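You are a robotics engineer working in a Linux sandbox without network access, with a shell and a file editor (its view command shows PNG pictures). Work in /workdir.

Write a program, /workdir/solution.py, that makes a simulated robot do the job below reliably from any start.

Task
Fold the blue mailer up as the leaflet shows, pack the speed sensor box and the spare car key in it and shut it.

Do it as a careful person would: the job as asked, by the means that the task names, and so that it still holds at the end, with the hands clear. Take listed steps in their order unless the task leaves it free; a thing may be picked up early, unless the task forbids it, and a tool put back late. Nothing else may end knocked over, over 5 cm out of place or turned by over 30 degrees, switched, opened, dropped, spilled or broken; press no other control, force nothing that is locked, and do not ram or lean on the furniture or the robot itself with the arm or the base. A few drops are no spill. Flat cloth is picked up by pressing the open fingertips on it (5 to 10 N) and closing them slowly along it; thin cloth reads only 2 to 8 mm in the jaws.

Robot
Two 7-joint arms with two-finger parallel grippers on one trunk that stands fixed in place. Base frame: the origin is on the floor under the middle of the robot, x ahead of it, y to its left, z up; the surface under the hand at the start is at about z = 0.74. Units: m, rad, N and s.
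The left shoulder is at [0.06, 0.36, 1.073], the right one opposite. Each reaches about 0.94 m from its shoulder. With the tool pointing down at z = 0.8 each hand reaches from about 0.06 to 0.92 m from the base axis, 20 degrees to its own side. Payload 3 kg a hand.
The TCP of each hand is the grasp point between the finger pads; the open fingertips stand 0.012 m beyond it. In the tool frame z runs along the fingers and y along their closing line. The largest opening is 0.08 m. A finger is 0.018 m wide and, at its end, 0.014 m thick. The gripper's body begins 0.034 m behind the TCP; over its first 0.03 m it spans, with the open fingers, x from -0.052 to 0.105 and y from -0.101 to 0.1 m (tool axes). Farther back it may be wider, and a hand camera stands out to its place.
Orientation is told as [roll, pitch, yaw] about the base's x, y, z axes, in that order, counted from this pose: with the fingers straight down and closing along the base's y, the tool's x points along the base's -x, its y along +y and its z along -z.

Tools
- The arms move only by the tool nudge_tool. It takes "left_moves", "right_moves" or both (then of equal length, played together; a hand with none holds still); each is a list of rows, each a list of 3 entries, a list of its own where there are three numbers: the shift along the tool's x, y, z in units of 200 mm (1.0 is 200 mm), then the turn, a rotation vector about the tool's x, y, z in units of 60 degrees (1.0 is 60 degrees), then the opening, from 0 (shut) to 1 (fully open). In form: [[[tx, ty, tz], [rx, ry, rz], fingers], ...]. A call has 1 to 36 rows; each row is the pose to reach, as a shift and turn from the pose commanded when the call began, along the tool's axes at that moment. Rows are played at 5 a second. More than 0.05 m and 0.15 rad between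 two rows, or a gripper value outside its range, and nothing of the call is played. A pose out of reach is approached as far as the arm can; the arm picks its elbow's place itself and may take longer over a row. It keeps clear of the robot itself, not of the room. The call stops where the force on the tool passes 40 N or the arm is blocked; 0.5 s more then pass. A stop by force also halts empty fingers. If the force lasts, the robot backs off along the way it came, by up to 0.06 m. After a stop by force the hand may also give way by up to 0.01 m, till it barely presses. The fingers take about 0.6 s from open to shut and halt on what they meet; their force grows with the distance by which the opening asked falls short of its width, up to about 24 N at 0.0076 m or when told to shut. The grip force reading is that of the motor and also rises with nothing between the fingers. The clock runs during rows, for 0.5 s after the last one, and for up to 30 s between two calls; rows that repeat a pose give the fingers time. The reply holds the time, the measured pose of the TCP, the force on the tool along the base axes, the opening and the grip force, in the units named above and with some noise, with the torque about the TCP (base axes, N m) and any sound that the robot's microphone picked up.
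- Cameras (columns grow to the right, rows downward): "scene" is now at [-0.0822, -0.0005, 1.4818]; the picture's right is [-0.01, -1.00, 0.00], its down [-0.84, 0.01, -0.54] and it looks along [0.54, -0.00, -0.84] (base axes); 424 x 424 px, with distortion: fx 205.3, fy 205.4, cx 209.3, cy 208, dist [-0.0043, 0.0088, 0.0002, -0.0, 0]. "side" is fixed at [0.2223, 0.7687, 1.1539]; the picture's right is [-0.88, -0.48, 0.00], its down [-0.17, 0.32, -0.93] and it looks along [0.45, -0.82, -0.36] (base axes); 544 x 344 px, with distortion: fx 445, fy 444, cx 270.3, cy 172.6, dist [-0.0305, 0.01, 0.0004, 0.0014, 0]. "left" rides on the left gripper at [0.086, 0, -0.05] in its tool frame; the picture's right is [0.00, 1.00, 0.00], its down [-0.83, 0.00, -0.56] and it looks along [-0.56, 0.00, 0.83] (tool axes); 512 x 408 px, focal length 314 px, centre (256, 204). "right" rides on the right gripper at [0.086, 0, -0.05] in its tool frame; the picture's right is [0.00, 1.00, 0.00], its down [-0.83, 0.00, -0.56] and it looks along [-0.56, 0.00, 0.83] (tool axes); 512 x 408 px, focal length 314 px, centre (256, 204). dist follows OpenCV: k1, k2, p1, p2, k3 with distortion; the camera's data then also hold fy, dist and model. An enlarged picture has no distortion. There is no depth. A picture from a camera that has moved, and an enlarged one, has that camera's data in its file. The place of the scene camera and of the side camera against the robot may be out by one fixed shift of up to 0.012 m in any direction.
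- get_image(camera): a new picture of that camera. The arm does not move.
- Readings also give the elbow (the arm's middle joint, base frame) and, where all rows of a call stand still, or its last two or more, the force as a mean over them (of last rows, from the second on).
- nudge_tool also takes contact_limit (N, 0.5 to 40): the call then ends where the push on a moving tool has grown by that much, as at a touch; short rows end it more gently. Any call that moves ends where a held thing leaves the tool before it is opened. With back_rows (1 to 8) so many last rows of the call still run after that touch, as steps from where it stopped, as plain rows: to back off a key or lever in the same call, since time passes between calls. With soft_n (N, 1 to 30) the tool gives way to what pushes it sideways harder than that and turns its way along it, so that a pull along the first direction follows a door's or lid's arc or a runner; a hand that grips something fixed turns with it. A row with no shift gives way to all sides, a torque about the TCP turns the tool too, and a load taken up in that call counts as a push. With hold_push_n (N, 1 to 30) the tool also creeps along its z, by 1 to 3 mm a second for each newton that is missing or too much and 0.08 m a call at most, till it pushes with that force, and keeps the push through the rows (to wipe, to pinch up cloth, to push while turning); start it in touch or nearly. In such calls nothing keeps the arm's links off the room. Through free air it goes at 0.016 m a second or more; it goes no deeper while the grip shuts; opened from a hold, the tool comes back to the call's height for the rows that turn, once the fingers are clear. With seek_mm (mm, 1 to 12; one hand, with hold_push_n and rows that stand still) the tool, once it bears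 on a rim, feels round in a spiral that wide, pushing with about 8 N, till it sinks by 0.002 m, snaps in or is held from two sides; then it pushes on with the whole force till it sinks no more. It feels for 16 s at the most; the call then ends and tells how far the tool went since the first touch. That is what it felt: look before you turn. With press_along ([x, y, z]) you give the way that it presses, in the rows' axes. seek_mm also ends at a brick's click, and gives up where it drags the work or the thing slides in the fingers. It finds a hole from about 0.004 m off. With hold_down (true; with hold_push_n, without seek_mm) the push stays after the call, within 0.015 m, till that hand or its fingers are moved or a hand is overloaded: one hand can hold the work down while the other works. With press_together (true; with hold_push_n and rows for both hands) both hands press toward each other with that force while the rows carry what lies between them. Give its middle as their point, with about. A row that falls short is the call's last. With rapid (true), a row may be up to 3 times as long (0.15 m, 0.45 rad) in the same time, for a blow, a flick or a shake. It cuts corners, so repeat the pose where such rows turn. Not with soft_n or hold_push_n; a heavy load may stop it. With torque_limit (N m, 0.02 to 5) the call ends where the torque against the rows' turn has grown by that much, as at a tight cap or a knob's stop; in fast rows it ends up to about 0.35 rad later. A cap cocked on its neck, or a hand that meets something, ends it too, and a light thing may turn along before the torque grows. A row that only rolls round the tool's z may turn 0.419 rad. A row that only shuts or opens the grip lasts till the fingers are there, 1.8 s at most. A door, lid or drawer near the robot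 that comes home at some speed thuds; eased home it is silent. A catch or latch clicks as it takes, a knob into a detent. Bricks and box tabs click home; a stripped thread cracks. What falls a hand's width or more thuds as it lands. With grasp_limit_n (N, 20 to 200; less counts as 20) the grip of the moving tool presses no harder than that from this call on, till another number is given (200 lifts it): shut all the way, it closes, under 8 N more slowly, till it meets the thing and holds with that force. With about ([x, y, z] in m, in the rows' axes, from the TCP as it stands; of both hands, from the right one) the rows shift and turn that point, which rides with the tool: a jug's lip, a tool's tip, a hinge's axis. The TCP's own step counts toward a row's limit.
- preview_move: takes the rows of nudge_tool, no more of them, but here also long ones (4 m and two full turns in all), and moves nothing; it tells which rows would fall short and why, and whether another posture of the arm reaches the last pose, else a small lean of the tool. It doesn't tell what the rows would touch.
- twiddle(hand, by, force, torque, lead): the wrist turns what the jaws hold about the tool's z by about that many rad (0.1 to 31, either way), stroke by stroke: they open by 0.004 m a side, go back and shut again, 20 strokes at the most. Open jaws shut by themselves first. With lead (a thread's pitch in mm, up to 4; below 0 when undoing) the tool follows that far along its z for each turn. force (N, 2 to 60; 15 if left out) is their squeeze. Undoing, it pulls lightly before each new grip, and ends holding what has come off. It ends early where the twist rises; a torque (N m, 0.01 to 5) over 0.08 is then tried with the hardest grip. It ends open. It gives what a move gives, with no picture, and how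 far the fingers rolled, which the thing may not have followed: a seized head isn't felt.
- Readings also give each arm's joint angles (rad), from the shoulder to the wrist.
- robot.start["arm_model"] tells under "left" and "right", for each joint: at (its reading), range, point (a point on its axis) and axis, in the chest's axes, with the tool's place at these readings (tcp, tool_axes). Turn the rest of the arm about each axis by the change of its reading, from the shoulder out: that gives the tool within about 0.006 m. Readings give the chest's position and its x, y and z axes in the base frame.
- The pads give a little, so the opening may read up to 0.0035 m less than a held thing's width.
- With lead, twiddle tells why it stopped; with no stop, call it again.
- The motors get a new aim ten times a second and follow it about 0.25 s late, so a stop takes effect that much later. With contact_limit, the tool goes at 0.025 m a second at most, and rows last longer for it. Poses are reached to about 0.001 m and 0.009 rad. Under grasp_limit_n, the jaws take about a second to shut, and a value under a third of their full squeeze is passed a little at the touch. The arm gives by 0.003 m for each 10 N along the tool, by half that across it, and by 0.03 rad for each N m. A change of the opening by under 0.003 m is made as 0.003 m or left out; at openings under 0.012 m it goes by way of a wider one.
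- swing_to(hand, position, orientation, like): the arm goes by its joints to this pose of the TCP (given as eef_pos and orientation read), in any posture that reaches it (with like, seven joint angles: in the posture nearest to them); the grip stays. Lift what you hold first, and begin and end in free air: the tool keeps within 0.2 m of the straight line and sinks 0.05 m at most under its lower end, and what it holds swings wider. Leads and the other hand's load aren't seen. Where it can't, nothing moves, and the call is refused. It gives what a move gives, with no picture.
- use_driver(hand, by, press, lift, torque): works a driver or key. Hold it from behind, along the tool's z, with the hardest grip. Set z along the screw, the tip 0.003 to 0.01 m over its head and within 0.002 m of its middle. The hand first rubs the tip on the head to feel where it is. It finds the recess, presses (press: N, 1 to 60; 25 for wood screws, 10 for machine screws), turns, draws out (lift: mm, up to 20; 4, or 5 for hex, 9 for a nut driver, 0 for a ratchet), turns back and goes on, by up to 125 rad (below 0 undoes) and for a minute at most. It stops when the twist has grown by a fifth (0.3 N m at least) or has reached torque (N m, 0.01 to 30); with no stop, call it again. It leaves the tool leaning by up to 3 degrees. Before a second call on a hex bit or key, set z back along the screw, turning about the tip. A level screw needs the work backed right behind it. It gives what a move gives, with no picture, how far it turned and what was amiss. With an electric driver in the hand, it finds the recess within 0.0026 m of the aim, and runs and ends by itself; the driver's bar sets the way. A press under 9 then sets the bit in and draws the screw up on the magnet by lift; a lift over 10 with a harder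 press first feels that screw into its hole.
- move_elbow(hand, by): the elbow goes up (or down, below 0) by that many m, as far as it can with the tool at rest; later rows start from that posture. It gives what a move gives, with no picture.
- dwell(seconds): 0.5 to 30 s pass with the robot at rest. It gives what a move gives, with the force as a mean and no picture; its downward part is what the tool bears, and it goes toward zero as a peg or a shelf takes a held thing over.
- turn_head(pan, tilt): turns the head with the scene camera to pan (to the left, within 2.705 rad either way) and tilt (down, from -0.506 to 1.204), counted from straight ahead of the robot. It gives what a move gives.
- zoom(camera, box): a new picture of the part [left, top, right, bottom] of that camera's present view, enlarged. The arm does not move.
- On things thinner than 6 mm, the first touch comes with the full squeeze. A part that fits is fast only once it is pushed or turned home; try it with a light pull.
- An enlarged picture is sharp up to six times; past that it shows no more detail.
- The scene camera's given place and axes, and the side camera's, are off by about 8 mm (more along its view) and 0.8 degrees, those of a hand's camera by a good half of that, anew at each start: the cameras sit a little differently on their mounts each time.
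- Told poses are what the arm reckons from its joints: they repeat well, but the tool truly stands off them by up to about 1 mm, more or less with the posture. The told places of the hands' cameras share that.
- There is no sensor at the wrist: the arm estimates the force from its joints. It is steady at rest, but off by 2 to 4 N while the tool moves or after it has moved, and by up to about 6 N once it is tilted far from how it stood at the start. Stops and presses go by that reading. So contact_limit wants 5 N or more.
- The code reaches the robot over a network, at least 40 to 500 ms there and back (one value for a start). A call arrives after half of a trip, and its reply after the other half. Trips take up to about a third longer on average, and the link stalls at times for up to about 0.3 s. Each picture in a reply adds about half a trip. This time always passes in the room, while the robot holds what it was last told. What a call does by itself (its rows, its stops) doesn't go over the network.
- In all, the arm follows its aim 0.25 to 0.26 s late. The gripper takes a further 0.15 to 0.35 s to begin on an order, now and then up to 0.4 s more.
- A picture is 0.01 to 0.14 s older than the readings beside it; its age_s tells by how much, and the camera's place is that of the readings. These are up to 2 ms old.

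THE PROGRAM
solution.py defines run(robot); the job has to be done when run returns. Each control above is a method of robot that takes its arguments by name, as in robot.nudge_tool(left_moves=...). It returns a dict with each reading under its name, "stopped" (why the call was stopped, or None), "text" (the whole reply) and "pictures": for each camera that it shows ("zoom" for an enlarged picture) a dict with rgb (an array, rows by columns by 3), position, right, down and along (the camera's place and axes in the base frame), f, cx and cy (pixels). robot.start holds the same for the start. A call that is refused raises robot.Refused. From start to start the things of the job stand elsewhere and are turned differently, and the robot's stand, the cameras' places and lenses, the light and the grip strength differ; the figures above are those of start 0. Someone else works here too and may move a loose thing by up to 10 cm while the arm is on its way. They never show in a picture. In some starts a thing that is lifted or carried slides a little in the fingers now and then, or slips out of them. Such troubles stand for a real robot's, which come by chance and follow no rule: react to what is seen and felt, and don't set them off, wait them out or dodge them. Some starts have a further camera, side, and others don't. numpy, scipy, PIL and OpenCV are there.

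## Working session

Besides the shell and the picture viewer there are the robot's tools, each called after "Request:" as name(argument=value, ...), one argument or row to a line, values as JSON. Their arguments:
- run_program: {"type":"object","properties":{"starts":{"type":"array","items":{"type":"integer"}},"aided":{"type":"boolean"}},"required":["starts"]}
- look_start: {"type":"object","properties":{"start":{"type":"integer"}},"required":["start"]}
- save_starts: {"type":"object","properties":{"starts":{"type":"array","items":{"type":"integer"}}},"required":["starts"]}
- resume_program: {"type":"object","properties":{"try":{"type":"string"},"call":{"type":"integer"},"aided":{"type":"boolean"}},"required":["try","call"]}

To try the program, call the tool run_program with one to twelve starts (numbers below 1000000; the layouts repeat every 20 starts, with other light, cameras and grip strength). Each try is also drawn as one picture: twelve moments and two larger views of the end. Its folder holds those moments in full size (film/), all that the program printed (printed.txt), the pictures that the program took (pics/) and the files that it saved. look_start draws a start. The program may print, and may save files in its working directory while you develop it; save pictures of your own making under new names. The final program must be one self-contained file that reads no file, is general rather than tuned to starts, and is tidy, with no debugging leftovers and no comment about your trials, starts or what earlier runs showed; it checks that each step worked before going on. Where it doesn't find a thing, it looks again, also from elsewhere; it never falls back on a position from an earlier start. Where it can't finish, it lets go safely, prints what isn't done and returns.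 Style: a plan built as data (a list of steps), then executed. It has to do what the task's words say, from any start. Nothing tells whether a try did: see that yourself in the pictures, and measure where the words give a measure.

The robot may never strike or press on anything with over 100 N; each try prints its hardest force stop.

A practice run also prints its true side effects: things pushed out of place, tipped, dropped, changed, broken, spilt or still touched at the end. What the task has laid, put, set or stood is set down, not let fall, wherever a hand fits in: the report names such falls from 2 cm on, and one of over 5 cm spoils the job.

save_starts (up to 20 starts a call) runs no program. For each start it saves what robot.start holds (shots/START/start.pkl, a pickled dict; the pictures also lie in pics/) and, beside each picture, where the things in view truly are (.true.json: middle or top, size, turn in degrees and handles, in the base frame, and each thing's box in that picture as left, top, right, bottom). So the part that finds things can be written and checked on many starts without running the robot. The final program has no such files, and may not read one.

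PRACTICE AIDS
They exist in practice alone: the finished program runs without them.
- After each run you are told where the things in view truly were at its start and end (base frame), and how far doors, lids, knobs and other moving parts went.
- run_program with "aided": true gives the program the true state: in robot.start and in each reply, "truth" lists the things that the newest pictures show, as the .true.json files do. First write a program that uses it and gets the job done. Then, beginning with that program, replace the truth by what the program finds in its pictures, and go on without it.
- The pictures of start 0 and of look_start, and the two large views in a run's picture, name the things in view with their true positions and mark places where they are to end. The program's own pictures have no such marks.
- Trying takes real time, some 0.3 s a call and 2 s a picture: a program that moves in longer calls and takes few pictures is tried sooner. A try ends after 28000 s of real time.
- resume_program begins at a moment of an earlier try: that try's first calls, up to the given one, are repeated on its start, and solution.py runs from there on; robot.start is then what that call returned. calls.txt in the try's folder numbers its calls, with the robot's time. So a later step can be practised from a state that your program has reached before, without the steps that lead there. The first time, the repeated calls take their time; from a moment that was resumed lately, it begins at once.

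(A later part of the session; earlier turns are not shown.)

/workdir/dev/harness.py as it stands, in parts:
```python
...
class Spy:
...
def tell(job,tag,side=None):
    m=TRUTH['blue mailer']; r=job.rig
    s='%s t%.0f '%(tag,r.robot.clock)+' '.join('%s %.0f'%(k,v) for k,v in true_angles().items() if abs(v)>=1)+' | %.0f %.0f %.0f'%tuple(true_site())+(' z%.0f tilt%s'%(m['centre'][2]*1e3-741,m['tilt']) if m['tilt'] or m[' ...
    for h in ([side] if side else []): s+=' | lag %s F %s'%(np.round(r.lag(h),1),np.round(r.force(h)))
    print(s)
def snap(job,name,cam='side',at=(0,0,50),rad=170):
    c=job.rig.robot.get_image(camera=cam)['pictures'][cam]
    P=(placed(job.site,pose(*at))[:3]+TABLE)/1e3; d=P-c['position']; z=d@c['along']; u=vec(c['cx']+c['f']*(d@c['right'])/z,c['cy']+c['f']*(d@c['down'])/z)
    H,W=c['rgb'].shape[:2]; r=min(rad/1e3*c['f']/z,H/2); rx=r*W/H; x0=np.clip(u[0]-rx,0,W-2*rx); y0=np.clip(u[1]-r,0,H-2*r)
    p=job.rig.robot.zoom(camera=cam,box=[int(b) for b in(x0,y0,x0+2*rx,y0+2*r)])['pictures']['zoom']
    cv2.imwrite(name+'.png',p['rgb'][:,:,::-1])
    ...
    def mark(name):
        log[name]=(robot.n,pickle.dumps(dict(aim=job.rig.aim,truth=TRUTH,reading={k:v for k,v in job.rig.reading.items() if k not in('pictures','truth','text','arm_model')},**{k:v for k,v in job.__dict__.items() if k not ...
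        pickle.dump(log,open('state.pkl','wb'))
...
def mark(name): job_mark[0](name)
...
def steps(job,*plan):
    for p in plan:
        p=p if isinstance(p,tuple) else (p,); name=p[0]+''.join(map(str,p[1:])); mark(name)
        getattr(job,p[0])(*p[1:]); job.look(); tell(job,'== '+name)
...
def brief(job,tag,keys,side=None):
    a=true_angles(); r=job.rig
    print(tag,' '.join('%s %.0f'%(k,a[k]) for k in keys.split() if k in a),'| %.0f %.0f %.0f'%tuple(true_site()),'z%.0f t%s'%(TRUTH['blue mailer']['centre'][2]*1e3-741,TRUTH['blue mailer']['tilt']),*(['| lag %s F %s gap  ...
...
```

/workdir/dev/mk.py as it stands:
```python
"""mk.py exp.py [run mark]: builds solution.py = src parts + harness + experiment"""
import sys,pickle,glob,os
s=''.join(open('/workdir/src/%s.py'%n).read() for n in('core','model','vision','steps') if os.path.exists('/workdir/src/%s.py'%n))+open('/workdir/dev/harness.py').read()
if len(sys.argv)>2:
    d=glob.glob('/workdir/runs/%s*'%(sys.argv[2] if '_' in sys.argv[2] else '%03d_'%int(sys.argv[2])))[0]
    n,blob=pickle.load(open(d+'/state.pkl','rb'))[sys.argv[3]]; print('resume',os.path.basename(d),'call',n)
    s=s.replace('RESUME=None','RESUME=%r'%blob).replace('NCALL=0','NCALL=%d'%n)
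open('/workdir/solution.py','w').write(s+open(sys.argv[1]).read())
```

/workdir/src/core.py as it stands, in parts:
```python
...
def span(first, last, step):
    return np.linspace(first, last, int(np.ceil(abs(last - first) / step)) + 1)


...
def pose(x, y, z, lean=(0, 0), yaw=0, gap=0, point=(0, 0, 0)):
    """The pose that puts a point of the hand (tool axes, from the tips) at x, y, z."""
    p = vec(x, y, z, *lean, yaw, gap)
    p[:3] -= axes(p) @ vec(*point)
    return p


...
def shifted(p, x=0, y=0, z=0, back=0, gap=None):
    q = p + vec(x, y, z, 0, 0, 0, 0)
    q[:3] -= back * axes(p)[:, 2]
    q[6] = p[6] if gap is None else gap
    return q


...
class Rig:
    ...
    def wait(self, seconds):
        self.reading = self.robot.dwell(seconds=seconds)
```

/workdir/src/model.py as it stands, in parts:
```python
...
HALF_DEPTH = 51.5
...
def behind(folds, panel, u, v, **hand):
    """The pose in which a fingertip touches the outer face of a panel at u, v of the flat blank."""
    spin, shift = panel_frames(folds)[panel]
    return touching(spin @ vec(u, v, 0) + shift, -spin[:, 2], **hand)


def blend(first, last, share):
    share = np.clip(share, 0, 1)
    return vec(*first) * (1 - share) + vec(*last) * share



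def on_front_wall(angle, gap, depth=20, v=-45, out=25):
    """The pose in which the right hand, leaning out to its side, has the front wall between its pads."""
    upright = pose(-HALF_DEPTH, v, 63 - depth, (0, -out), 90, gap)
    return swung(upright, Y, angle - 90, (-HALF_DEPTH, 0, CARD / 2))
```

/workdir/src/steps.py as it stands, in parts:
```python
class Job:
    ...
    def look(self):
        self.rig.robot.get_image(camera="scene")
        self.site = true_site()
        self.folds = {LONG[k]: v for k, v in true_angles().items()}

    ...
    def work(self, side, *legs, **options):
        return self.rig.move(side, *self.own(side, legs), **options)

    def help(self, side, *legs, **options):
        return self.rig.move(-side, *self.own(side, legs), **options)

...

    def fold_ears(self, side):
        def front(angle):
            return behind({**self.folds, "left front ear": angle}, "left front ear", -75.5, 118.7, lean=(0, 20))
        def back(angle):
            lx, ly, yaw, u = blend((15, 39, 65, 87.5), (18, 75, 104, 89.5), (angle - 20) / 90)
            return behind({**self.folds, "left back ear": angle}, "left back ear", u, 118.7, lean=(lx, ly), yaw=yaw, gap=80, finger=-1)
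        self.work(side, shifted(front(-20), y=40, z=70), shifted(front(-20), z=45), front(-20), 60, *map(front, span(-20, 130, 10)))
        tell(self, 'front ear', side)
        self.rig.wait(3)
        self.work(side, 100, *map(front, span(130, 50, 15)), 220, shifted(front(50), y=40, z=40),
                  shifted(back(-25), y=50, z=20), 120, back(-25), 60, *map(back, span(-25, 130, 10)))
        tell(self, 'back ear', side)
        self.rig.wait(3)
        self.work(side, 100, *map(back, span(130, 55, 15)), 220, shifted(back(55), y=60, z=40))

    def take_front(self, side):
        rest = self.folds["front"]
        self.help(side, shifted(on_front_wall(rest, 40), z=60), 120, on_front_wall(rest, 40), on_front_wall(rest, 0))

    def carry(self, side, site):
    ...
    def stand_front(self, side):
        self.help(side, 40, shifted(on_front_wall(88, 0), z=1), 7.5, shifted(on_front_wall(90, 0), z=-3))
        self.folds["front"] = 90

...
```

```bash
cd /workdir && cat dev/geo.py dev/chk.py dev/lib0.py && ls runs && cat shots/17/pics/000_scene.true.json | head -c 5000
```

```text
"""Kinematic clearance model, mm, box frame (z=0 on the table)."""
import numpy as np, cv2
from scipy.spatial import ConvexHull
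from scipy.spatial.transform import Rotation as Rot
def A(*a): return np.array(a,float)
def rot(axis,deg):
    axis=np.asarray(axis,float); return Rot.from_rotvec(axis/np.linalg.norm(axis)*np.radians(deg)).as_matrix()
X,Y,Z=np.eye(3); R0=np.diag([-1.,1.,-1.])
def rect(u0,u1,v0,v1): return [(u0,v0),(u1,v0),(u1,v1),(u0,v1)]
P={'base':(None,None,None,rect(-51.5,51.5,-88.2,88.2)),
 'front':('base',(-51.5,0),Y,rect(-113,-51.5,-84.7,84.7)),
 'back':('base',(51.5,0),-Y,rect(51.5,112,-84.7,84.7)),
 'lid':('back',(112,0),-Y,rect(112,212,-77,77)),
 'flap':('lid',(212,0),-Y,[(212,-73),(252,-73),(262,-69),(266,-59),(266,59),(262,69),(252,73),(212,73)])}
for s,n in((1,'L'),(-1,'R')):
    m=lambda pts,k=1:[(k*u,s*v) for u,v in pts]
    ear=[(54,84.7),(110.5,84.7),(110.5,107),(94.5,131),(54,131)]
    P['fear'+n]=('front',(0,s*84.7),s*X,m(ear,-1)); P['bear'+n]=('back',(0,s*84.7),s*X,m(ear))
    P['wing'+n]=('lid',(0,s*77),s*X,m([(114,77),(120,95),(135,113),(158,128),(188,128),(207,77)]))
    P['outer'+n]=('base',(0,s*88.2),s*X,m(rect(-52,52,88.2,149.5)))
    P['top'+n]=('outer'+n,(0,s*149.5),s*X,m(rect(-48,48,149.5,156)))
    P['inner'+n]=('top'+n,(0,s*156),s*X,m(rect(-47,47,156,215.5)))
def frames(a):
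    F={'base':(np.eye(3),np.zeros(3))}
    for n,(par,pt,ax,_) in P.items():
        if par is None: continue
        Rp,tp=F[par]; R=rot(ax,a.get(n,0)); o=A(*pt,1.5); F[n]=(Rp@R,tp+Rp@(o-R@o))
    return F
def on(a,n,u,v,z=1.5):
    R,t=frames(a)[n]; return R@A(u,v,z)+t
def box(x0,x1,y0,y1,z0,z1): return np.array([(x,y,z) for x in(x0,x1) for y in(y0,y1) for z in(z0,z1)],float)
def cyl(r,z0,z1): return np.array([(r*np.cos(t),r*np.sin(t),z) for t in np.arange(12)*np.pi/6 for z in(z0,z1)])
FIN=np.array([(sx*x,y,z) for sx in(1,-1) for x,y,z in[(6,0,12.5),(6,14,12.5),(9,0,9.5),(9,14,9.5),(9,0,-5),(9,14,-5)]],float)
FIN2=np.array([(sx*x,y,z) for sx in(1,-1) for x,y,z in[(9,6,-5),(9,14.5,-5),(10.5,26,-23),(10.5,26,-36),(10.5,10,-36)]],float)
H={'tip+':FIN,'tip-':FIN*A(1,-1,1),'fin+':FIN2,'fin-':FIN2*A(1,-1,1),
 'palm':np.vstack([box(-14,14,-96,96,-34,-34),box(-19,19,-102,102,-42,-42),box(-31,31,-102,102,-100,-100)]),
 'block':box(-52,-25,-17,17,-40,-78),
 'cam':box(-13,13,-13,13,-13,13)@rot(Y,-34).T+A(90,0,-57),
 'stalk':np.vstack([box(28,32,-4,4,-88,-96),box(80,84,-4,4,-60,-68)]),
 'cable':box(-14,14,-104,-40,-95,-126),
 'l7':cyl(44,-100,-160),'btn':box(-32,32,30,88,-107,-145),'l6':cyl(48,-160,-262)}
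V={n:np.array([(u,v,z) for u,v in p[3] for z in(0,3)],float) for n,p in P.items()}
for h in'ab':
    for n,v in H.items(): V[h+':'+n]=v
V['table']=box(0,600,-600,600,-40,0)
def uniq(d):
    d=d/np.linalg.norm(d,axis=1)[:,None]; out=[]
    for x in d:
        if all(abs(x@y)<0.9999 for y in out): out.append(x)
    return np.array(out)
def feats(v):
    h=ConvexHull(v); E=[]
    for i,f in enumerate(h.simplices):
        for k,j in enumerate(h.neighbors[i]):
            if h.equations[i,:3]@h.equations[j,:3]<0.9999: e=np.delete(f,k); E.append(v[e[0]]-v[e[1]])
    return uniq(h.equations[:,:3]),uniq(np.array(E)),v.mean(0),np.linalg.norm(v-v.mean(0),axis=1).max()
FE={n:feats(v) for n,v in V.items()}
def sat(n,m,T,lim):
    (Ra,ta),(Rb,tb)=T[n],T[m]; fa,ea,ca,ra=FE[n]; fb,eb,cb,rb=FE[m]
    if np.linalg.norm(Ra@ca+ta-Rb@cb-tb)>ra+rb+lim: return lim
    va=V[n]@Ra.T+ta; vb=V[m]@Rb.T+tb
    def sep(ax): pa=va@ax.T; pb=vb@ax.T; return np.maximum(pa.min(0)-pb.max(0),pb.min(0)-pa.max(0)).max()
    d=sep(np.vstack([fa@Ra.T,fb@Rb.T]))
    if d>lim: return lim
    ax=np.cross((ea@Ra.T)[:,None],(eb@Rb.T)[None]).reshape(-1,3); l=np.linalg.norm(ax,axis=1)
    return max(d,sep(ax[l>1e-4]/l[l>1e-4,None]))
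def place(a,hands,edge=-50):
    """hands: {'a':(tcp,R,opening_mm)}"""
    T=dict(frames(a)); T['table']=(np.eye(3),A(edge,0,0))
    for h,(p,R,w) in hands.items():
        for n in H: T[h+':'+n]=(R,p+(R@A(0,w/2*(1 if n[-1]=='+' else -1),0) if n[-1] in'+-' else 0))
    return T
def gaps(a,hands,lim=8,edge=-50):
    T=place(a,hands,edge)
    out={}
    for n in T:
        if ':' not in n: continue
        for m in T:
            if ':' in m and m[0]<=n[0]: continue
            d=sat(n,m,T,lim)
            if d<lim-1e-6: out[n,m]=d
    return out
def sweep(seq,lim=8,tag=''):
    """seq of (label,angles,hands): worst gap for each pair"""
    W={}
    for l,a,h in seq:
        for k,d in gaps(a,h,lim).items():
            if k not in W or d<W[k][0]: W[k]=(d,l)
    print(tag,'; '.join('%s/%s %.0f@%s'%(k[0],k[1],d,l) for k,(d,l) in sorted(W.items(),key=lambda x:x[1][0]) if not(k[0][:4] in('b:ti','b:fi') and k[1][:3] in('tab','bas','inn','out','top'))))
HULL={n:ConvexHull(v) for n,v in V.items()}
def draw(a,hands,az=-150,el=30,c=(30,0,60),scale=0.9,size=(420,340),label=''):
    T=place(a,hands); e=rot(Z,az)@rot(Y,-el)@X; r=np.cross(Z,e); r/=np.linalg.norm(r); d=np.cross(r,e)
    Wd,Hh=size; img=np.full((Hh,Wd,3),235,np.uint8); zb=np.full((Hh,Wd),-1e9); yy,xx=np.mgrid[:Hh,:Wd]; idb=np.zeros((Hh,Wd),int); k=0
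    for n,(R,t) in T.items():
        col=A(120,170,205) if n=='table' else A(200,120,50) if ':' not in n else A(60,60,60) if n[2:5] in('tip','cam','blo','sta') else A(215,245,215) if n[0]=='a' else A(215,215,250)
        v=V[n]@R.T+t-A(*c); q=np.c_[v@r*scale+Wd/2,v@d*scale+Hh/2,v@e]; k+=1
        for f,eq in zip(HULL[n].simplices,HULL[n].equations):
            nn=R@eq[:3]
            if nn@e<1e-3: continue
            m=np.zeros((Hh,Wd),np.uint8); cv2.fillConvexPoly(m,np.round(q[f,:2]*16).astype(np.int32),1,shift=4); m=m>0
            z=q[f[0],2]-((xx[m]-q[f[0],0])*(nn@r)+(yy[m]-q[f[0],1])*(nn@d))/scale/(nn@e); z=np.minimum(z,q[f,2].max())
            ok=z>zb[m]; I=(yy[m][ok],xx[m][ok]); zb[I]=z[ok]; idb[I]=k; img[I]=col*(0.62+0.38*abs(nn@A(0.3,0.5,0.81)))
    img[:-1][idb[1:]!=idb[:-1]]=0; img[:,:-1][idb[:,1:]!=idb[:,:-1]]=0
    cv2.putText(img,label,(4,14),0,0.45,(0,0,200),1); return img
def sheet(ims,cols=3,name='/workdir/pics/g.png'):
    ims=list(ims)
    while len(ims)%cols: ims.append(ims[0]*0)
    cv2.imwrite(name,np.vstack([np.hstack(ims[i:i+cols]) for i in range(0,len(ims),cols)]))
def tool(az,lean,spin=0):
    """hand stands on side az (0: far, 90: left, 180: near), leans that way; spin 0: camera on the upper side"""
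    return rot(Z,az)@rot(Y,lean)@rot(Z,spin)@R0
def tcp(R,w,where,local):
    """TCP such that the tool point local (x, y from a finger's pad with sign, z) is at where"""
    x,y,z=local; return A(*where)-R@A(x,y+np.sign(y)*w/2,z)
import sys; sys.path[:0]=['/workdir/dev']
import geo, numpy as np
from geo import sheet
exec(open('/workdir/src/core.py').read()+open('/workdir/src/model.py').read())
SH={'front':'front','back':'back','lid':'lid','flap':'flap'}
for _s,_n in(('L','left'),('R','right')):
    for _k,_v in dict(fear='front ear',bear='back ear',wing='wing',outer='outer',top='top',inner='inner').items(): SH[_n+' '+_v]=_k+_s
LG={v:k for k,v in SH.items()}
def F(**k): return {LG[a]:b for a,b in k.items()}
def S(f): return {SH[k]:v for k,v in f.items()}
def G(p): return (shifted(p,back=12.5)[:3],axes(p),p[6])
def hands(a=None,b=None): return {k:G(p) for k,p in(('a',a),('b',b)) if p is not None}
def sweep(seq,lim=15,tag=''): geo.sweep([(l,S(f),hands(*h)) for l,f,*h in seq],lim,tag)
def draw(f,a=None,b=None,**k): return geo.draw(S(f),hands(a,b),**k)
def gaps(f,a=None,b=None,lim=15): return geo.gaps(S(f),hands(a,b),lim)
import numpy as np, pickle, cv2
from scipy.spatial.transform import Rotation as Rot
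R0=np.diag([-1.,1.,-1.])
def A(*a): return np.array(a,float)
def rot(axis,deg):
    axis=np.asarray(axis,float)
    return Rot.from_rotvec(axis/np.linalg.norm(axis)*np.radians(deg)).as_matrix()
X,Y,Z=np.eye(3)
def rpy2R(o): return Rot.from_euler('xyz',o).as_matrix()@R0
def R2rpy(R): return Rot.from_matrix(R@R0.T).as_euler('xyz')
def rv(R): return Rot.from_matrix(R).as_rotvec()
RESUME=None
class Halt(Exception): pass
class Bot:
    def __init__(s,robot):
        s.r=robot; s.last=robot.start; s.n=0
        s.cmd={h:s.meas(h) for h in('left','right')}
        s.grip={h:min(1,max(0,s.last[h+'_opening']/0.08)) for h in('left','right')}
        s.T={}; s.mem={}; s.log={}
        if RESUME: s.cmd,s.grip,s.mem=pickle.loads(RESUME)
        s.note(s.last)
    def keep(s):
        s.log[s.last['clock']]=pickle.dumps((s.cmd,s.grip,s.mem))
    def note(s,r):
        if 'clock' in r:
            if r is not s.last and getattr(s,'frozen',None)!=s.last['clock']: s.keep()
            s.last=r
        t=r.get('truth')
        if t:
            for x in (t['things'] if isinstance(t,dict) else t): s.T[x['name'].replace('blue mailer ','')]=x
    def meas(s,h): return A(*s.last[h+'_eef_pos']),rpy2R(s.last[h+'_orientation'])
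    def force(s,h): return A(*s.last.get(h+'_mean force',s.last[h+'_contact_force']))
    def swing(s,h,p,R,**k):
        s.note(s.r.swing_to(hand=h,position=list(map(float,p)),orientation=list(map(float,R2rpy(R))),**k))
        s.cmd[h]=(A(*p),R) if not s.last['stopped'] else s.meas(h)
    def rows(s,paths,**k):
        n=max(len(v) for v in paths.values())
        for i in range(0,n,36):
            args={}; s.keep(); s.frozen=s.last['clock']
            for h,P in paths.items():
                P=(list(P)+[P[-1]]*n)[:n][i:i+36]
                p0,Q=s.cmd[h]
                args[h+'_moves']=[[list(map(float,Q.T@(p-p0)/0.2)),list(map(float,rv(Q.T@R)/np.radians(60))),float(g)] for p,R,g in P]
                s.cmd[h]=(P[-1][0],P[-1][1]); s.grip[h]=P[-1][2]
            s.note(s.r.nudge_tool(**args,**k))
            if s.last['stopped']:
                for h in paths: s.cmd[h]=s.meas(h)
                if 'passed its limit' in s.last['stopped'] or 'contact_limit' not in k:
                    print('   stopped:',s.last['stopped'][:110]); raise Halt()
                return False
        return True
    def line(s,h,wps,step=0.03,turn=0.12):
        p0,Q=s.cmd[h]; g0=s.grip[h]; out=[]
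        for w in wps:
            p,R,g=(list(w)+[None,None])[:3] if isinstance(w,tuple) else (w,None,None)
            p=p0 if p is None else A(*p); R=Q if R is None else R; g=g0 if g is None else g
            v=rv(Q.T@R); n=max(1,int(np.ceil(max(np.linalg.norm(p-p0)/step,np.linalg.norm(v)/turn))))
            out+=[(p0+(p-p0)*i/n,Q@Rot.from_rotvec(v*i/n).as_matrix(),g0+(g-g0)*i/n) for i in range(1,n+1)]
            p0,Q,g0=p,R,g
        return out
    def go(s,h,*wps,step=0.03,turn=0.12,**k): return s.rows({h:s.line(h,wps,step,turn)},**k)
    def pic(s,cam,name=None,box=None):
        r=s.r.zoom(camera=cam,box=[int(b) for b in box]) if box is not None else s.r.get_image(camera=cam)
        s.note(r); p=list(r['pictures'].values())[0]
        if name:
            cv2.imwrite(name+'.png',p['rgb'][:,:,::-1]); pickle.dump(p,open(name+'.pkl','wb'))
        return p
    def st(s,h,tag=''):
        p,R=s.meas(h); print(tag,h,'t',s.last['clock'],'p',p,'err mm',np.round((p-s.cmd[h][0])*1e3,1),'rerr',np.round(rv(R@s.cmd[h][1].T),3),'F',s.force(h),'op',s.last[h+'_opening'])
    def angles(s,tag=''):
        print(tag,{k:v['now'] for k,v in s.T.items() if 'now' in v and abs(v['now'])>0.5}, s.T['blue mailer']['centre'],s.T['blue mailer']['yaw'],s.T['blue mailer']['tilt'])
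def project(c,P):
    d=np.asarray(P)-c['position']; z=d@c['along']; x=d@c['right']/z; y=d@c['down']/z
    if 'dist' in c and c['dist'] is not None:
        k1,k2,p1,p2,k3=c['dist']; r=x*x+y*y; f=1+k1*r+k2*r*r+k3*r**3
        x,y=x*f+2*p1*x*y+p2*(r+2*x*x),y*f+p1*(r+2*y*y)+2*p2*x*y
    return np.stack([c['cx']+c['f']*x,c['cy']+c.get('fy',c['f'])*y],-1)
def zoomat(b,cam,c,P,rad,name):
    u=project(c,P); r=max(rad*c['f']/np.linalg.norm(P-c['position']),20); H,W=c['rgb'].shape[:2]
    rx=r*W/H
    x0=np.clip(u[0]-rx,0,W-2*rx); y0=np.clip(u[1]-r,0,H-2*r)
    return b.pic(cam,name,[x0,y0,x0+2*rx,y0+2*r])
def skew(a): return np.array([[0,-a[2],a[1]],[a[2],0,-a[0]],[-a[1],a[0],0]])
class Kin:
    def __init__(s,start,h):
        m=start['arm_model'][h]; C=np.array(start['chest axes']).T; o=A(*start['chest position'])
        s.q0=A(*m['at']); s.lim=np.array(m['range']); s.pt=np.array(m['point'])@C.T+o
        s.ax=np.array(m['axis'])@C.T; s.ax/=np.linalg.norm(s.ax,axis=1)[:,None]
        s.p=C@A(*m['tcp'])+o; s.R=Rot.from_matrix(C@np.array(m['tool_axes']).T).as_matrix()
        s.K=[skew(a) for a in s.ax]
    def fk(s,q):
        R=np.eye(3); t=np.zeros(3); P=[];W=[]
        for i in range(7):
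            P.append(R@s.pt[i]+t); W.append(R@s.ax[i]); d=q[i]-s.q0[i]; K=s.K[i]
            Ri=np.eye(3)+np.sin(d)*K+(1-np.cos(d))*K@K
            t=t+R@(s.pt[i]-Ri@s.pt[i]); R=R@Ri
        return R@s.p+t,R@s.R,np.array(P),np.array(W)
    def ik(s,p,R,q,it=60,margin=0.05):
        q=np.array(q,float); lo=s.lim[:,0]+margin; hi=s.lim[:,1]-margin
        for _ in range(it):
            pp,RR,P,W=s.fk(q); e=np.r_[p-pp,0.3*rv(R@RR.T)]
            if np.linalg.norm(e)<1e-4: break
            J=np.vstack([np.cross(W,pp-P).T,0.3*W.T])
            for _ in range(3):
                dq=J.T@np.linalg.solve(J@J.T+1e-4*np.eye(6),e)
                bad=((q<=lo)&(dq<0))|((q>=hi)&(dq>0))
                if not bad.any(): break
                J[:,bad]=0
            q=np.clip(q+dq*min(1,0.3/max(1e-9,abs(dq).max())),lo,hi)
        return q,np.linalg.norm(e)
def frame(b):
    m=b.T['blue mailer']; return A(m['centre'][0],m['centre'][1],0.74),rot(Z,m['yaw']+90)
def ang(b,*names): return [b.T[n]['now'] if n in b.T else None for n in names]
def short(b,h,tag,*names):
    p,R=b.meas(h); print(tag,'err',np.round((p-b.cmd[h][0])*1e3,1),'F',np.round(b.force(h),1),ang(b,*names))

def run(robot):
    b=Bot(robot)
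    try: test(b,robot)
    except Halt:
        for h in b.cmd: b.st(h,'HALT')
        b.pic('side','halt_side'); b.pic('scene','halt_scene'); b.angles()
    finally:
        b.keep(); pickle.dump(b.log,open('state.pkl','wb'))
002_start17
003_start17
004_start17
005_start17
006_start17
007_start17
008_start17
009_start17
010_start17
011_start17
012_start17
013_start17
014_start17
015_start17
016_start17
017_start17
018_start17
019_start17
020_start17
021_start18
021_start3
021_start37
021_start6
022_start17
023_start17
024_start17
025_start17
026_start17
027_start17
028_start17
029_start17
030_start17
031_start17
032_start17
033_start17
034_start17
035_start17
036_start17
037_start15
037_start18
037_start3
037_start37
037_start6
{"time_s": 0.0, "things": [{"name": "blue mailer", "centre": [0.588, 0.063, 0.741], "size": [0.176, 0.103, 0.003], "yaw": -89.0, "tilt": 0, "foot_top_z": [0.74, 0.743], "box": [190, 201, 231, 221]}, {"name": "speed sensor box", "centre": [0.503, 0.408, 0.75], "size": [0.1, 0.04, 0.02], "yaw": 7.0, "tilt": 0, "foot_top_z": [0.74, 0.76], "box": [123, 208, 139, 229]}, {"name": "blue mailer inside", "top": [0.592, 0.063, 0.743], "size": [0.132, 0.076], "yaw": -89.0}, {"name": "spare car key", "centre": [0.597, -0.227, 0.748], "size": [0.068, 0.036, 0.016], "yaw": -106.0, "tilt": 0, "foot_top_z": [0.74, 0.756], "box": [268, 208, 284, 219]}, {"name": "blue mailer right inner wall", "centre": [0.59, -0.123, 0.741], "handles": [[0.59, -0.146, 0.741]], "moves": "turns", "axis": [-1.0, -0.01, 0.0], "pivot": [0.589, -0.093, 0.741], "now": -0.0, "shut_open": [90.0, 0.0], "box": [245, 206, 259, 223]}, {"name": "blue mailer right wall top", "centre": [0.589, -0.09, 0.741], "moves": "turns", "axis": [-1.0, -0.01, 0.0], "pivot": [0.589, -0.087, 0.741], "now": -0.0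, "shut_open": [90.0, 0.0], "box": [244, 206, 246, 222]}, {"name": "blue mailer right outer wall", "centre": [0.589, -0.056, 0.741], "moves": "turns", "axis": [-1.0, -0.01, 0.0], "pivot": [0.589, -0.026, 0.741], "now": -0.0, "shut_open": [90.0, 0.0], "box": [231, 204, 245, 223]}, {"name": "blue mailer right front ear", "centre": [0.508, -0.046, 0.741], "handles": [[0.512, -0.063, 0.741]], "moves": "turns", "axis": [-1.0, -0.01, 0.0], "pivot": [0.506, -0.023, 0.741], "now": -0.0, "shut_open": [90.0, 0.0], "box": [229, 222, 240, 233]}, {"name": "blue mailer right back ear", "centre": [0.669, -0.044, 0.741], "handles": [[0.666, -0.061, 0.741]], "moves": "turns", "axis": [-1.0, -0.01, 0.0], "pivot": [0.671, -0.021, 0.741], "now": 0.0, "shut_open": [90.0, 0.0], "box": [230, 195, 240, 204]}, {"name": "blue mailer left inner wall", "centre": [0.585, 0.248, 0.741], "handles": [[0.585, 0.271, 0.741]], "moves": "turns", "axis": [1.0, 0.01, 0.0], "pivot": [0.586, 0.219, 0.741], "now": -0.0, "shut_open": [90.0, 0.0], "box": [163, 201, 180, 217]}, {"name": "blue mailer front wall", "centre": [0.506, 0.062, 0.741], "moves": "turns", "axis": [-0.01, 1.0, 0.0], "pivot": [0.536, 0.062, 0.741], "now": 0.0, "shut_open": [90.0, 0.0], "box": [190, 219, 230, 233]}, {"name": "blue mailer left wall top", "centre": [0.586, 0.215, 0.741], "moves": "turns", "axis": [1.0, 0.01, 0.0], "pivot": [0.586, 0.212, 0.741], "now": -0.0, "shut_open": [90.0, 0.0], "box": [176, 201, 181, 217]}, {"name": "blue mailer right lid wing", "centre": [0.751, -0.035, 0.741], "handles": [[0.761, -0.056, 0.741]], "moves": "turns", "axis": [-1.0, -0.01, 0.0], "pivot": [0.749, -0.013, 0.741], "now": 0.0, "shut_open": [90.0, 0.0], "box": [229, 183, 240, 195]}, {"name": "blue mailer back wall", "centre": [0.67, 0.064, 0.741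], "moves": "turns", "axis": [0.01, -1.0, 0.0], "pivot": [0.639, 0.063, 0.741], "now": -0.0, "shut_open": [90.0, 0.0], "box": [195, 192, 231, 204]}, {"name": "blue mailer left outer wall", "centre": [0.586, 0.182, 0.741], "moves": "turns", "axis": [1.0, 0.01, 0.0], "pivot": [0.587, 0.151, 0.741], "now": -0.0, "shut_open": [90.0, 0.0], "box": [176, 201, 194, 219]}, {"name": "blue mailer left front ear", "centre": [0.506, 0.169, 0.741], "handles": [[0.509, 0.186, 0.741]], "moves": "turns", "axis": [1.0, 0.01, 0.0], "pivot": [0.504, 0.147, 0.741], "now": -0.0, "shut_open": [90.0, 0.0], "box": [179, 218, 191, 229]}]}
```

View /workdir/start0/pics/000_scene.png

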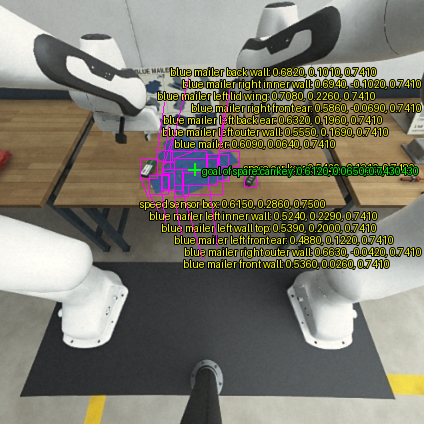

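```bash
cd /workdir && ls -la pics runs/002_start17 runs/036_start17 runs/035_start17 | head -120; cat runs/036_start17/printed.txt | tail -30
```

```text
pics:
total 1524
drwxr-xr-x 2 agent agent   4096 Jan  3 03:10 .
drwxr-xr-x 8 agent agent   4096 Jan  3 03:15 ..
-rw-r--r-- 1 agent agent  99405 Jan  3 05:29 g.png
-rw-r--r-- 1 agent agent 582210 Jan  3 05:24 m.png
-rw-r--r-- 1 agent agent 863742 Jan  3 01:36 o.png

runs/002_start17:
total 2144
drwxr-xr-x  4 agent agent   4096 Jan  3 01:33 .
drwxr-xr-x 45 agent agent   4096 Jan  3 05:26 ..
-rw-r--r--  1 agent agent 223006 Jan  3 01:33 a_zoom.png
-rw-r--r--  1 agent agent 212935 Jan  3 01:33 b_zoom.png
-rw-r--r--  1 agent agent 304041 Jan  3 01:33 c_left.png
-rw-r--r--  1 agent agent    133 Jan  1  1970 calls.txt
-rw-r--r--  1 agent agent 322697 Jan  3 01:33 d_left.png
-rw-r--r--  1 agent agent 319195 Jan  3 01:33 e_left.png
drwxr-xr-x  2 agent agent   4096 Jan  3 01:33 film
-rw-r--r--  1 agent agent 773143 Jan  1  1970 film.png
drwxr-xr-x  2 agent agent   4096 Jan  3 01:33 pics
-rw-r--r--  1 agent agent   6023 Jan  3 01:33 printed.txt
-rw-r--r--  1 agent agent    828 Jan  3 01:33 solution.py

runs/035_start17:
total 1612
drwxr-xr-x  4 agent agent    4096 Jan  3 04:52 .
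drwxr-xr-x 45 agent agent    4096 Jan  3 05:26 ..
-rw-r--r--  1 agent agent    1846 Jan  1  1970 calls.txt
drwxr-xr-x  2 agent agent    4096 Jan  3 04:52 film
-rw-r--r--  1 agent agent 1023980 Jan  1  1970 film.png
-rw-r--r--  1 agent agent  230053 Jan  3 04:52 halt_scene.png
-rw-r--r--  1 agent agent  281730 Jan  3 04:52 halt_side.png
drwxr-xr-x  2 agent agent    4096 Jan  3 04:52 pics
-rw-r--r--  1 agent agent    3489 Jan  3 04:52 printed.txt
-rw-r--r--  1 agent agent   36382 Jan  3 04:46 solution.py
-rw-r--r--  1 agent agent   48446 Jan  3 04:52 state.pkl

runs/036_start17:
total 1612
drwxr-xr-x  4 agent agent    4096 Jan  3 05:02 .
drwxr-xr-x 45 agent agent    4096 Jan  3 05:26 ..
-rw-r--r--  1 agent agent  269434 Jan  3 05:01 b.png
-rw-r--r--  1 agent agent  223358 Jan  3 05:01 c.png
-rw-r--r--  1 agent agent    2150 Jan  1  1970 calls.txt
drwxr-xr-x  2 agent agent    4096 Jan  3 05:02 film
-rw-r--r--  1 agent agent 1068467 Jan  1  1970 film.png
drwxr-xr-x  2 agent agent    4096 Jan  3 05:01 pics
-rw-r--r--  1 agent agent    2945 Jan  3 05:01 printed.txt
-rw-r--r--  1 agent agent   36510 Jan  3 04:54 solution.py
-rw-r--r--  1 agent agent   24193 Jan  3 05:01 state.pkl
push front 90 back 90 lid -0 fearR 74 bearR 78 outerR 0 topR -0 innerR 0 | 572 1 0 z0 t0 | lag [-0.8 -0.1  0.1] F [ 0.  0. -3.] gap 0.0
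push front 90 back 85 lid 13 fearR 74 bearR 78 outerR 0 topR -0 innerR 0 | 567 -2 -3 z3 t3 | lag [ 6.2 -5.2  3.6] F [14. -6.  3.] gap 0.0
free front 90 back 89 lid 1 fearR 74 bearR 78 outerR 0 topR -0 innerR 0 | 572 0 0 z1 t0 | lag [0.1 0.4 0.2] F [ 0. -1. -3.] gap 79.8
lifted t213 front 76 back 88 lid 1 fearL 73 bearL 67 outerL 5 topL 2 fearR 74 bearR 78 | 573 3 0 z17 tilt8 | lag [ 0.3 -0.2 -1. ] F [-2. -2. -1.]
set t216 front 78 back 88 lid 1 fearL 73 bearL 67 topL 1 fearR 74 bearR 78 outerR 10 topR 5 innerR 4 | 573 2 0 | lag [0.7 0.2 2.5] F [ 0. -2.  8.]
side up t219 front 78 back 83 lid 1 fearL 73 bearL 67 topL 1 fearR 87 bearR 78 outerR 82 topR 8 innerR 7 | 573 2 0 | lag [-0.2 -1.4  0.2] F [-1. -2. -2.]
== raise_side-1 t221 front 78 back 83 lid 1 fearL 73 bearL 67 topL 1 fearR 74 bearR 78 outerR 38 topR 1 innerR 1 | 573 2 0
roll130 t231 front 90 back 80 lid 1 fearL 73 bearL 67 topL 1 fearR 90 bearR 90 outerR 90 topR 26 innerR 13 | 574 3 0 | lag [-0.6 -1.   0.3] F [-1. -4. -2.]
roll180 t233 front 90 back 80 lid 1 fearL 73 bearL 67 topL 1 fearR 90 bearR 90 outerR 90 topR 68 innerR 22 | 574 4 0 | lag [-0.8 -1.3  1.3] F [-2. -3.  2.]
roll210 t234 front 90 back 81 lid 1 fearL 73 bearL 67 topL 1 fearR 90 bearR 90 outerR 90 topR 70 innerR 51 | 574 4 0 | lag [-0.7 -0.1  1. ] F [-2. -2.  1.]
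roll235 t236 front 90 back 81 lid 1 fearL 73 bearL 67 topL 1 fearR 90 bearR 90 outerR 90 topR 70 innerR 76 | 574 4 0 | lag [-0.6 -0.4  1. ] F [-1. -1.  1.]
roll250 t237 front 90 back 81 lid 1 fearL 73 bearL 67 topL 1 fearR 90 bearR 89 outerR 90 topR 70 innerR 91 | 574 4 0 | lag [-0.7 -0.7  1.1] F [-2. -1.  0.]
== roll_side-1 t237 front 90 back 81 lid 1 fearL 73 bearL 67 topL 1 fearR 89 bearR 89 outerR 89 topR 69 innerR 91 | 574 4 0
pinch20 front 90 back 81 lid 1 fearR 89 bearR 89 outerR 89 topR 70 innerR 95 | 574 4 0 z0 t0 | lag [-0.5 -1.2  1. ] F [-2. -2.  1.] gap 20.6
pinch16 front 90 back 81 lid 1 fearR 90 bearR 90 outerR 90 topR 69 innerR 105 | 574 4 0 z1 t0 | lag [-0.6 -1.3  0.5] F [-1. -5. -1.] gap 13.6
pinch12 front 90 back 81 lid 1 fearR 90 bearR 90 outerR 90 topR 69 innerR 109 | 574 4 0 z1 t0 | lag [-0.9 -0.8  0.6] F [-1. -2. -1.] gap 10.9
pinch0 front 90 back 81 lid 1 fearR 90 bearR 90 outerR 90 topR 69 innerR 111 | 574 4 0 z1 t0 | lag [-0.8 -0.5  0.6] F [ 0. -1. -0.] gap 9.1
down front 90 back 81 lid 1 fearR 90 bearR 90 outerR 90 topR 69 innerR 111 | 574 4 0 z0 t0 | lag [-0.8 -0.3  8.6] F [-7. -4. 18.] gap 9.1
open front 90 back 81 lid 1 fearR 89 bearR 89 outerR 88 topR 58 innerR 94 | 574 4 0 z0 t0 | lag [-1.  -0.6  0.9] F [-1. -2. -0.] gap 40.3
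off t249 front 90 back 81 lid 1 fearL 73 bearL 67 topL 1 fearR 86 bearR 89 outerR 88 topR 39 innerR 64 | 574 4 0 | lag [-0.5 -1.1  0.4] F [-2. -2. -1.]
marks {'raise_side-1': 76, 'roll_side-1': 82, 'pinch': 91, 'end': 103}
```

View /workdir/runs/002_start17/a_zoom.png

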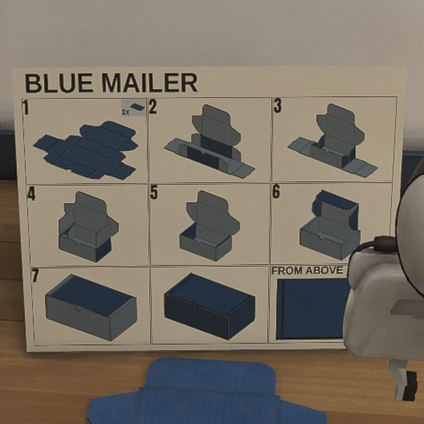

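View /workdir/runs/036_start17/film.png

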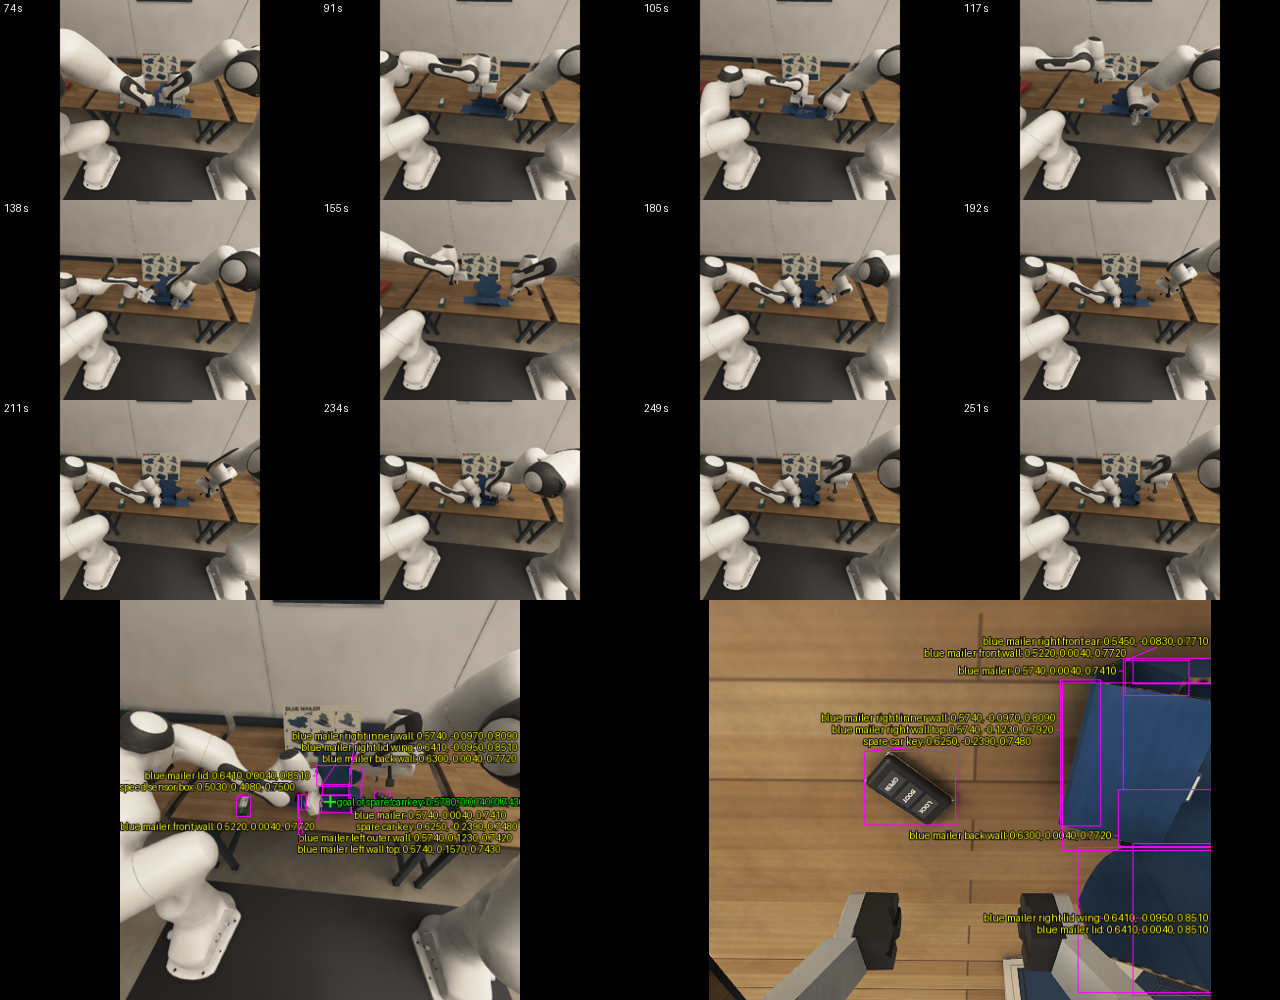

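```bash
cd /workdir && python3 - <<'E'
import re
s=open('src/steps.py').read()
a=s.index("    def fold_ears(self, side):"); b=s.index("    def take_front(self, side):")
s=s[:a]+'''    def fold_ears(self, side):
        def front(angle):
            ly, yaw, u, v = blend((20, 0, 75.5, 118.7), (35, -20, 85.5, 114.7), (angle - 60) / 60)
            return behind({**self.folds, "left front ear": angle}, "left front ear", -u, v, lean=(0, ly), yaw=yaw)
        def back(angle):
            lx, ly, yaw, u = blend((15, 39, 65, 87.5), (18, 75, 104, 89.5), (angle - 20) / 90)
            v = np.interp(angle, (90, 140), (118.7, 106.7))
            wall = self.folds["back"] - np.interp(angle, (0, 60), (0, 9))
            return behind({"back": wall, "left back ear": angle}, "left back ear", u, v, lean=(lx, ly), yaw=yaw, gap=80, finger=-1)
        self.work(side, shifted(front(-20), y=40, z=70), shifted(front(-20), z=45), front(-20), 60, *map(front, span(-20, 160, 10)))
        tell(self, 'front ear', side)
        self.rig.wait(5)
        self.work(side, 100, *map(front, span(160, 60, 15)), 220, shifted(front(60), y=40, z=40),
                  shifted(back(-35), y=50, z=20), 120, back(-35), 60, *map(back, span(-35, 160, 10)))
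        tell(self, 'back ear', side)
        self.rig.wait(5)
        self.work(side, 100, *map(back, span(160, 60, 15)), 220, shifted(back(60), y=60, z=40))

'''+s[b:]
s=s.replace("shifted(on_front_wall(90, 0), z=-3))\n        self.folds[\"front\"] = 90","shifted(on_front_wall(88, 0), z=-3))\n        self.folds[\"front\"] = 88")
open('src/steps.py','w').write(s)
E
cat > dev/x7.py <<'E'
def test(job):
    rig=job.rig; job.look(); K='front back lid fearL bearL outerL topL innerL'; s=1
    job.help(s,30,shifted(on_front_wall(88,0),z=-3)); job.look(); tell(job,'start')
    steps(job,('fold_ears',s))
    mark('upright')
    def over(a,r=150): return behind({'back':a},'back',HALF_DEPTH+r,70,lean=(25,25),yaw=-35)
    job.work(s,pose(150,230,170,lean=(25,25),yaw=-35),over(66),60,over(80),over(91)); brief(job,'push',K,s)
    job.work(s,30,over(85),100,over(68),220,pose(150,230,170,lean=(25,25),yaw=-35),pose(20,260,130,lean=(0,40),gap=80)); job.look(); brief(job,'free',K,s)
    steps(job,('raise_side',s))
    if job.folds['left outer']<20: return
    steps(job,('roll_side',s))
    mark('pinch')
    for g in(20,16,12,0):
        job.work(s,30,pose(-4,90-g/2-(5 if g==0 else 0),24,gap=g),pose(-4,90-g/2-(5 if g==0 else 0),24,gap=g)); brief(job,'pinch%d'%g,K,s)
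    mark('press')
    job.work(s,10,pose(-4,85,16,gap=0)); brief(job,'down',K,s)
    job.work(s,30,pose(-4,85,22,gap=0),pose(-4,78,22,gap=40)); brief(job,'open',K,s)
    job.work(s,100,pose(-4,78,100,gap=40),220,pose(0,200,160,gap=40)); job.look(); tell(job,'off',s); snap(job,'b'); snap(job,'c','scene')
E
python3 dev/mk.py dev/x7.py 35 fold_ears1
```

```text
resume 035_start17 call 50
```

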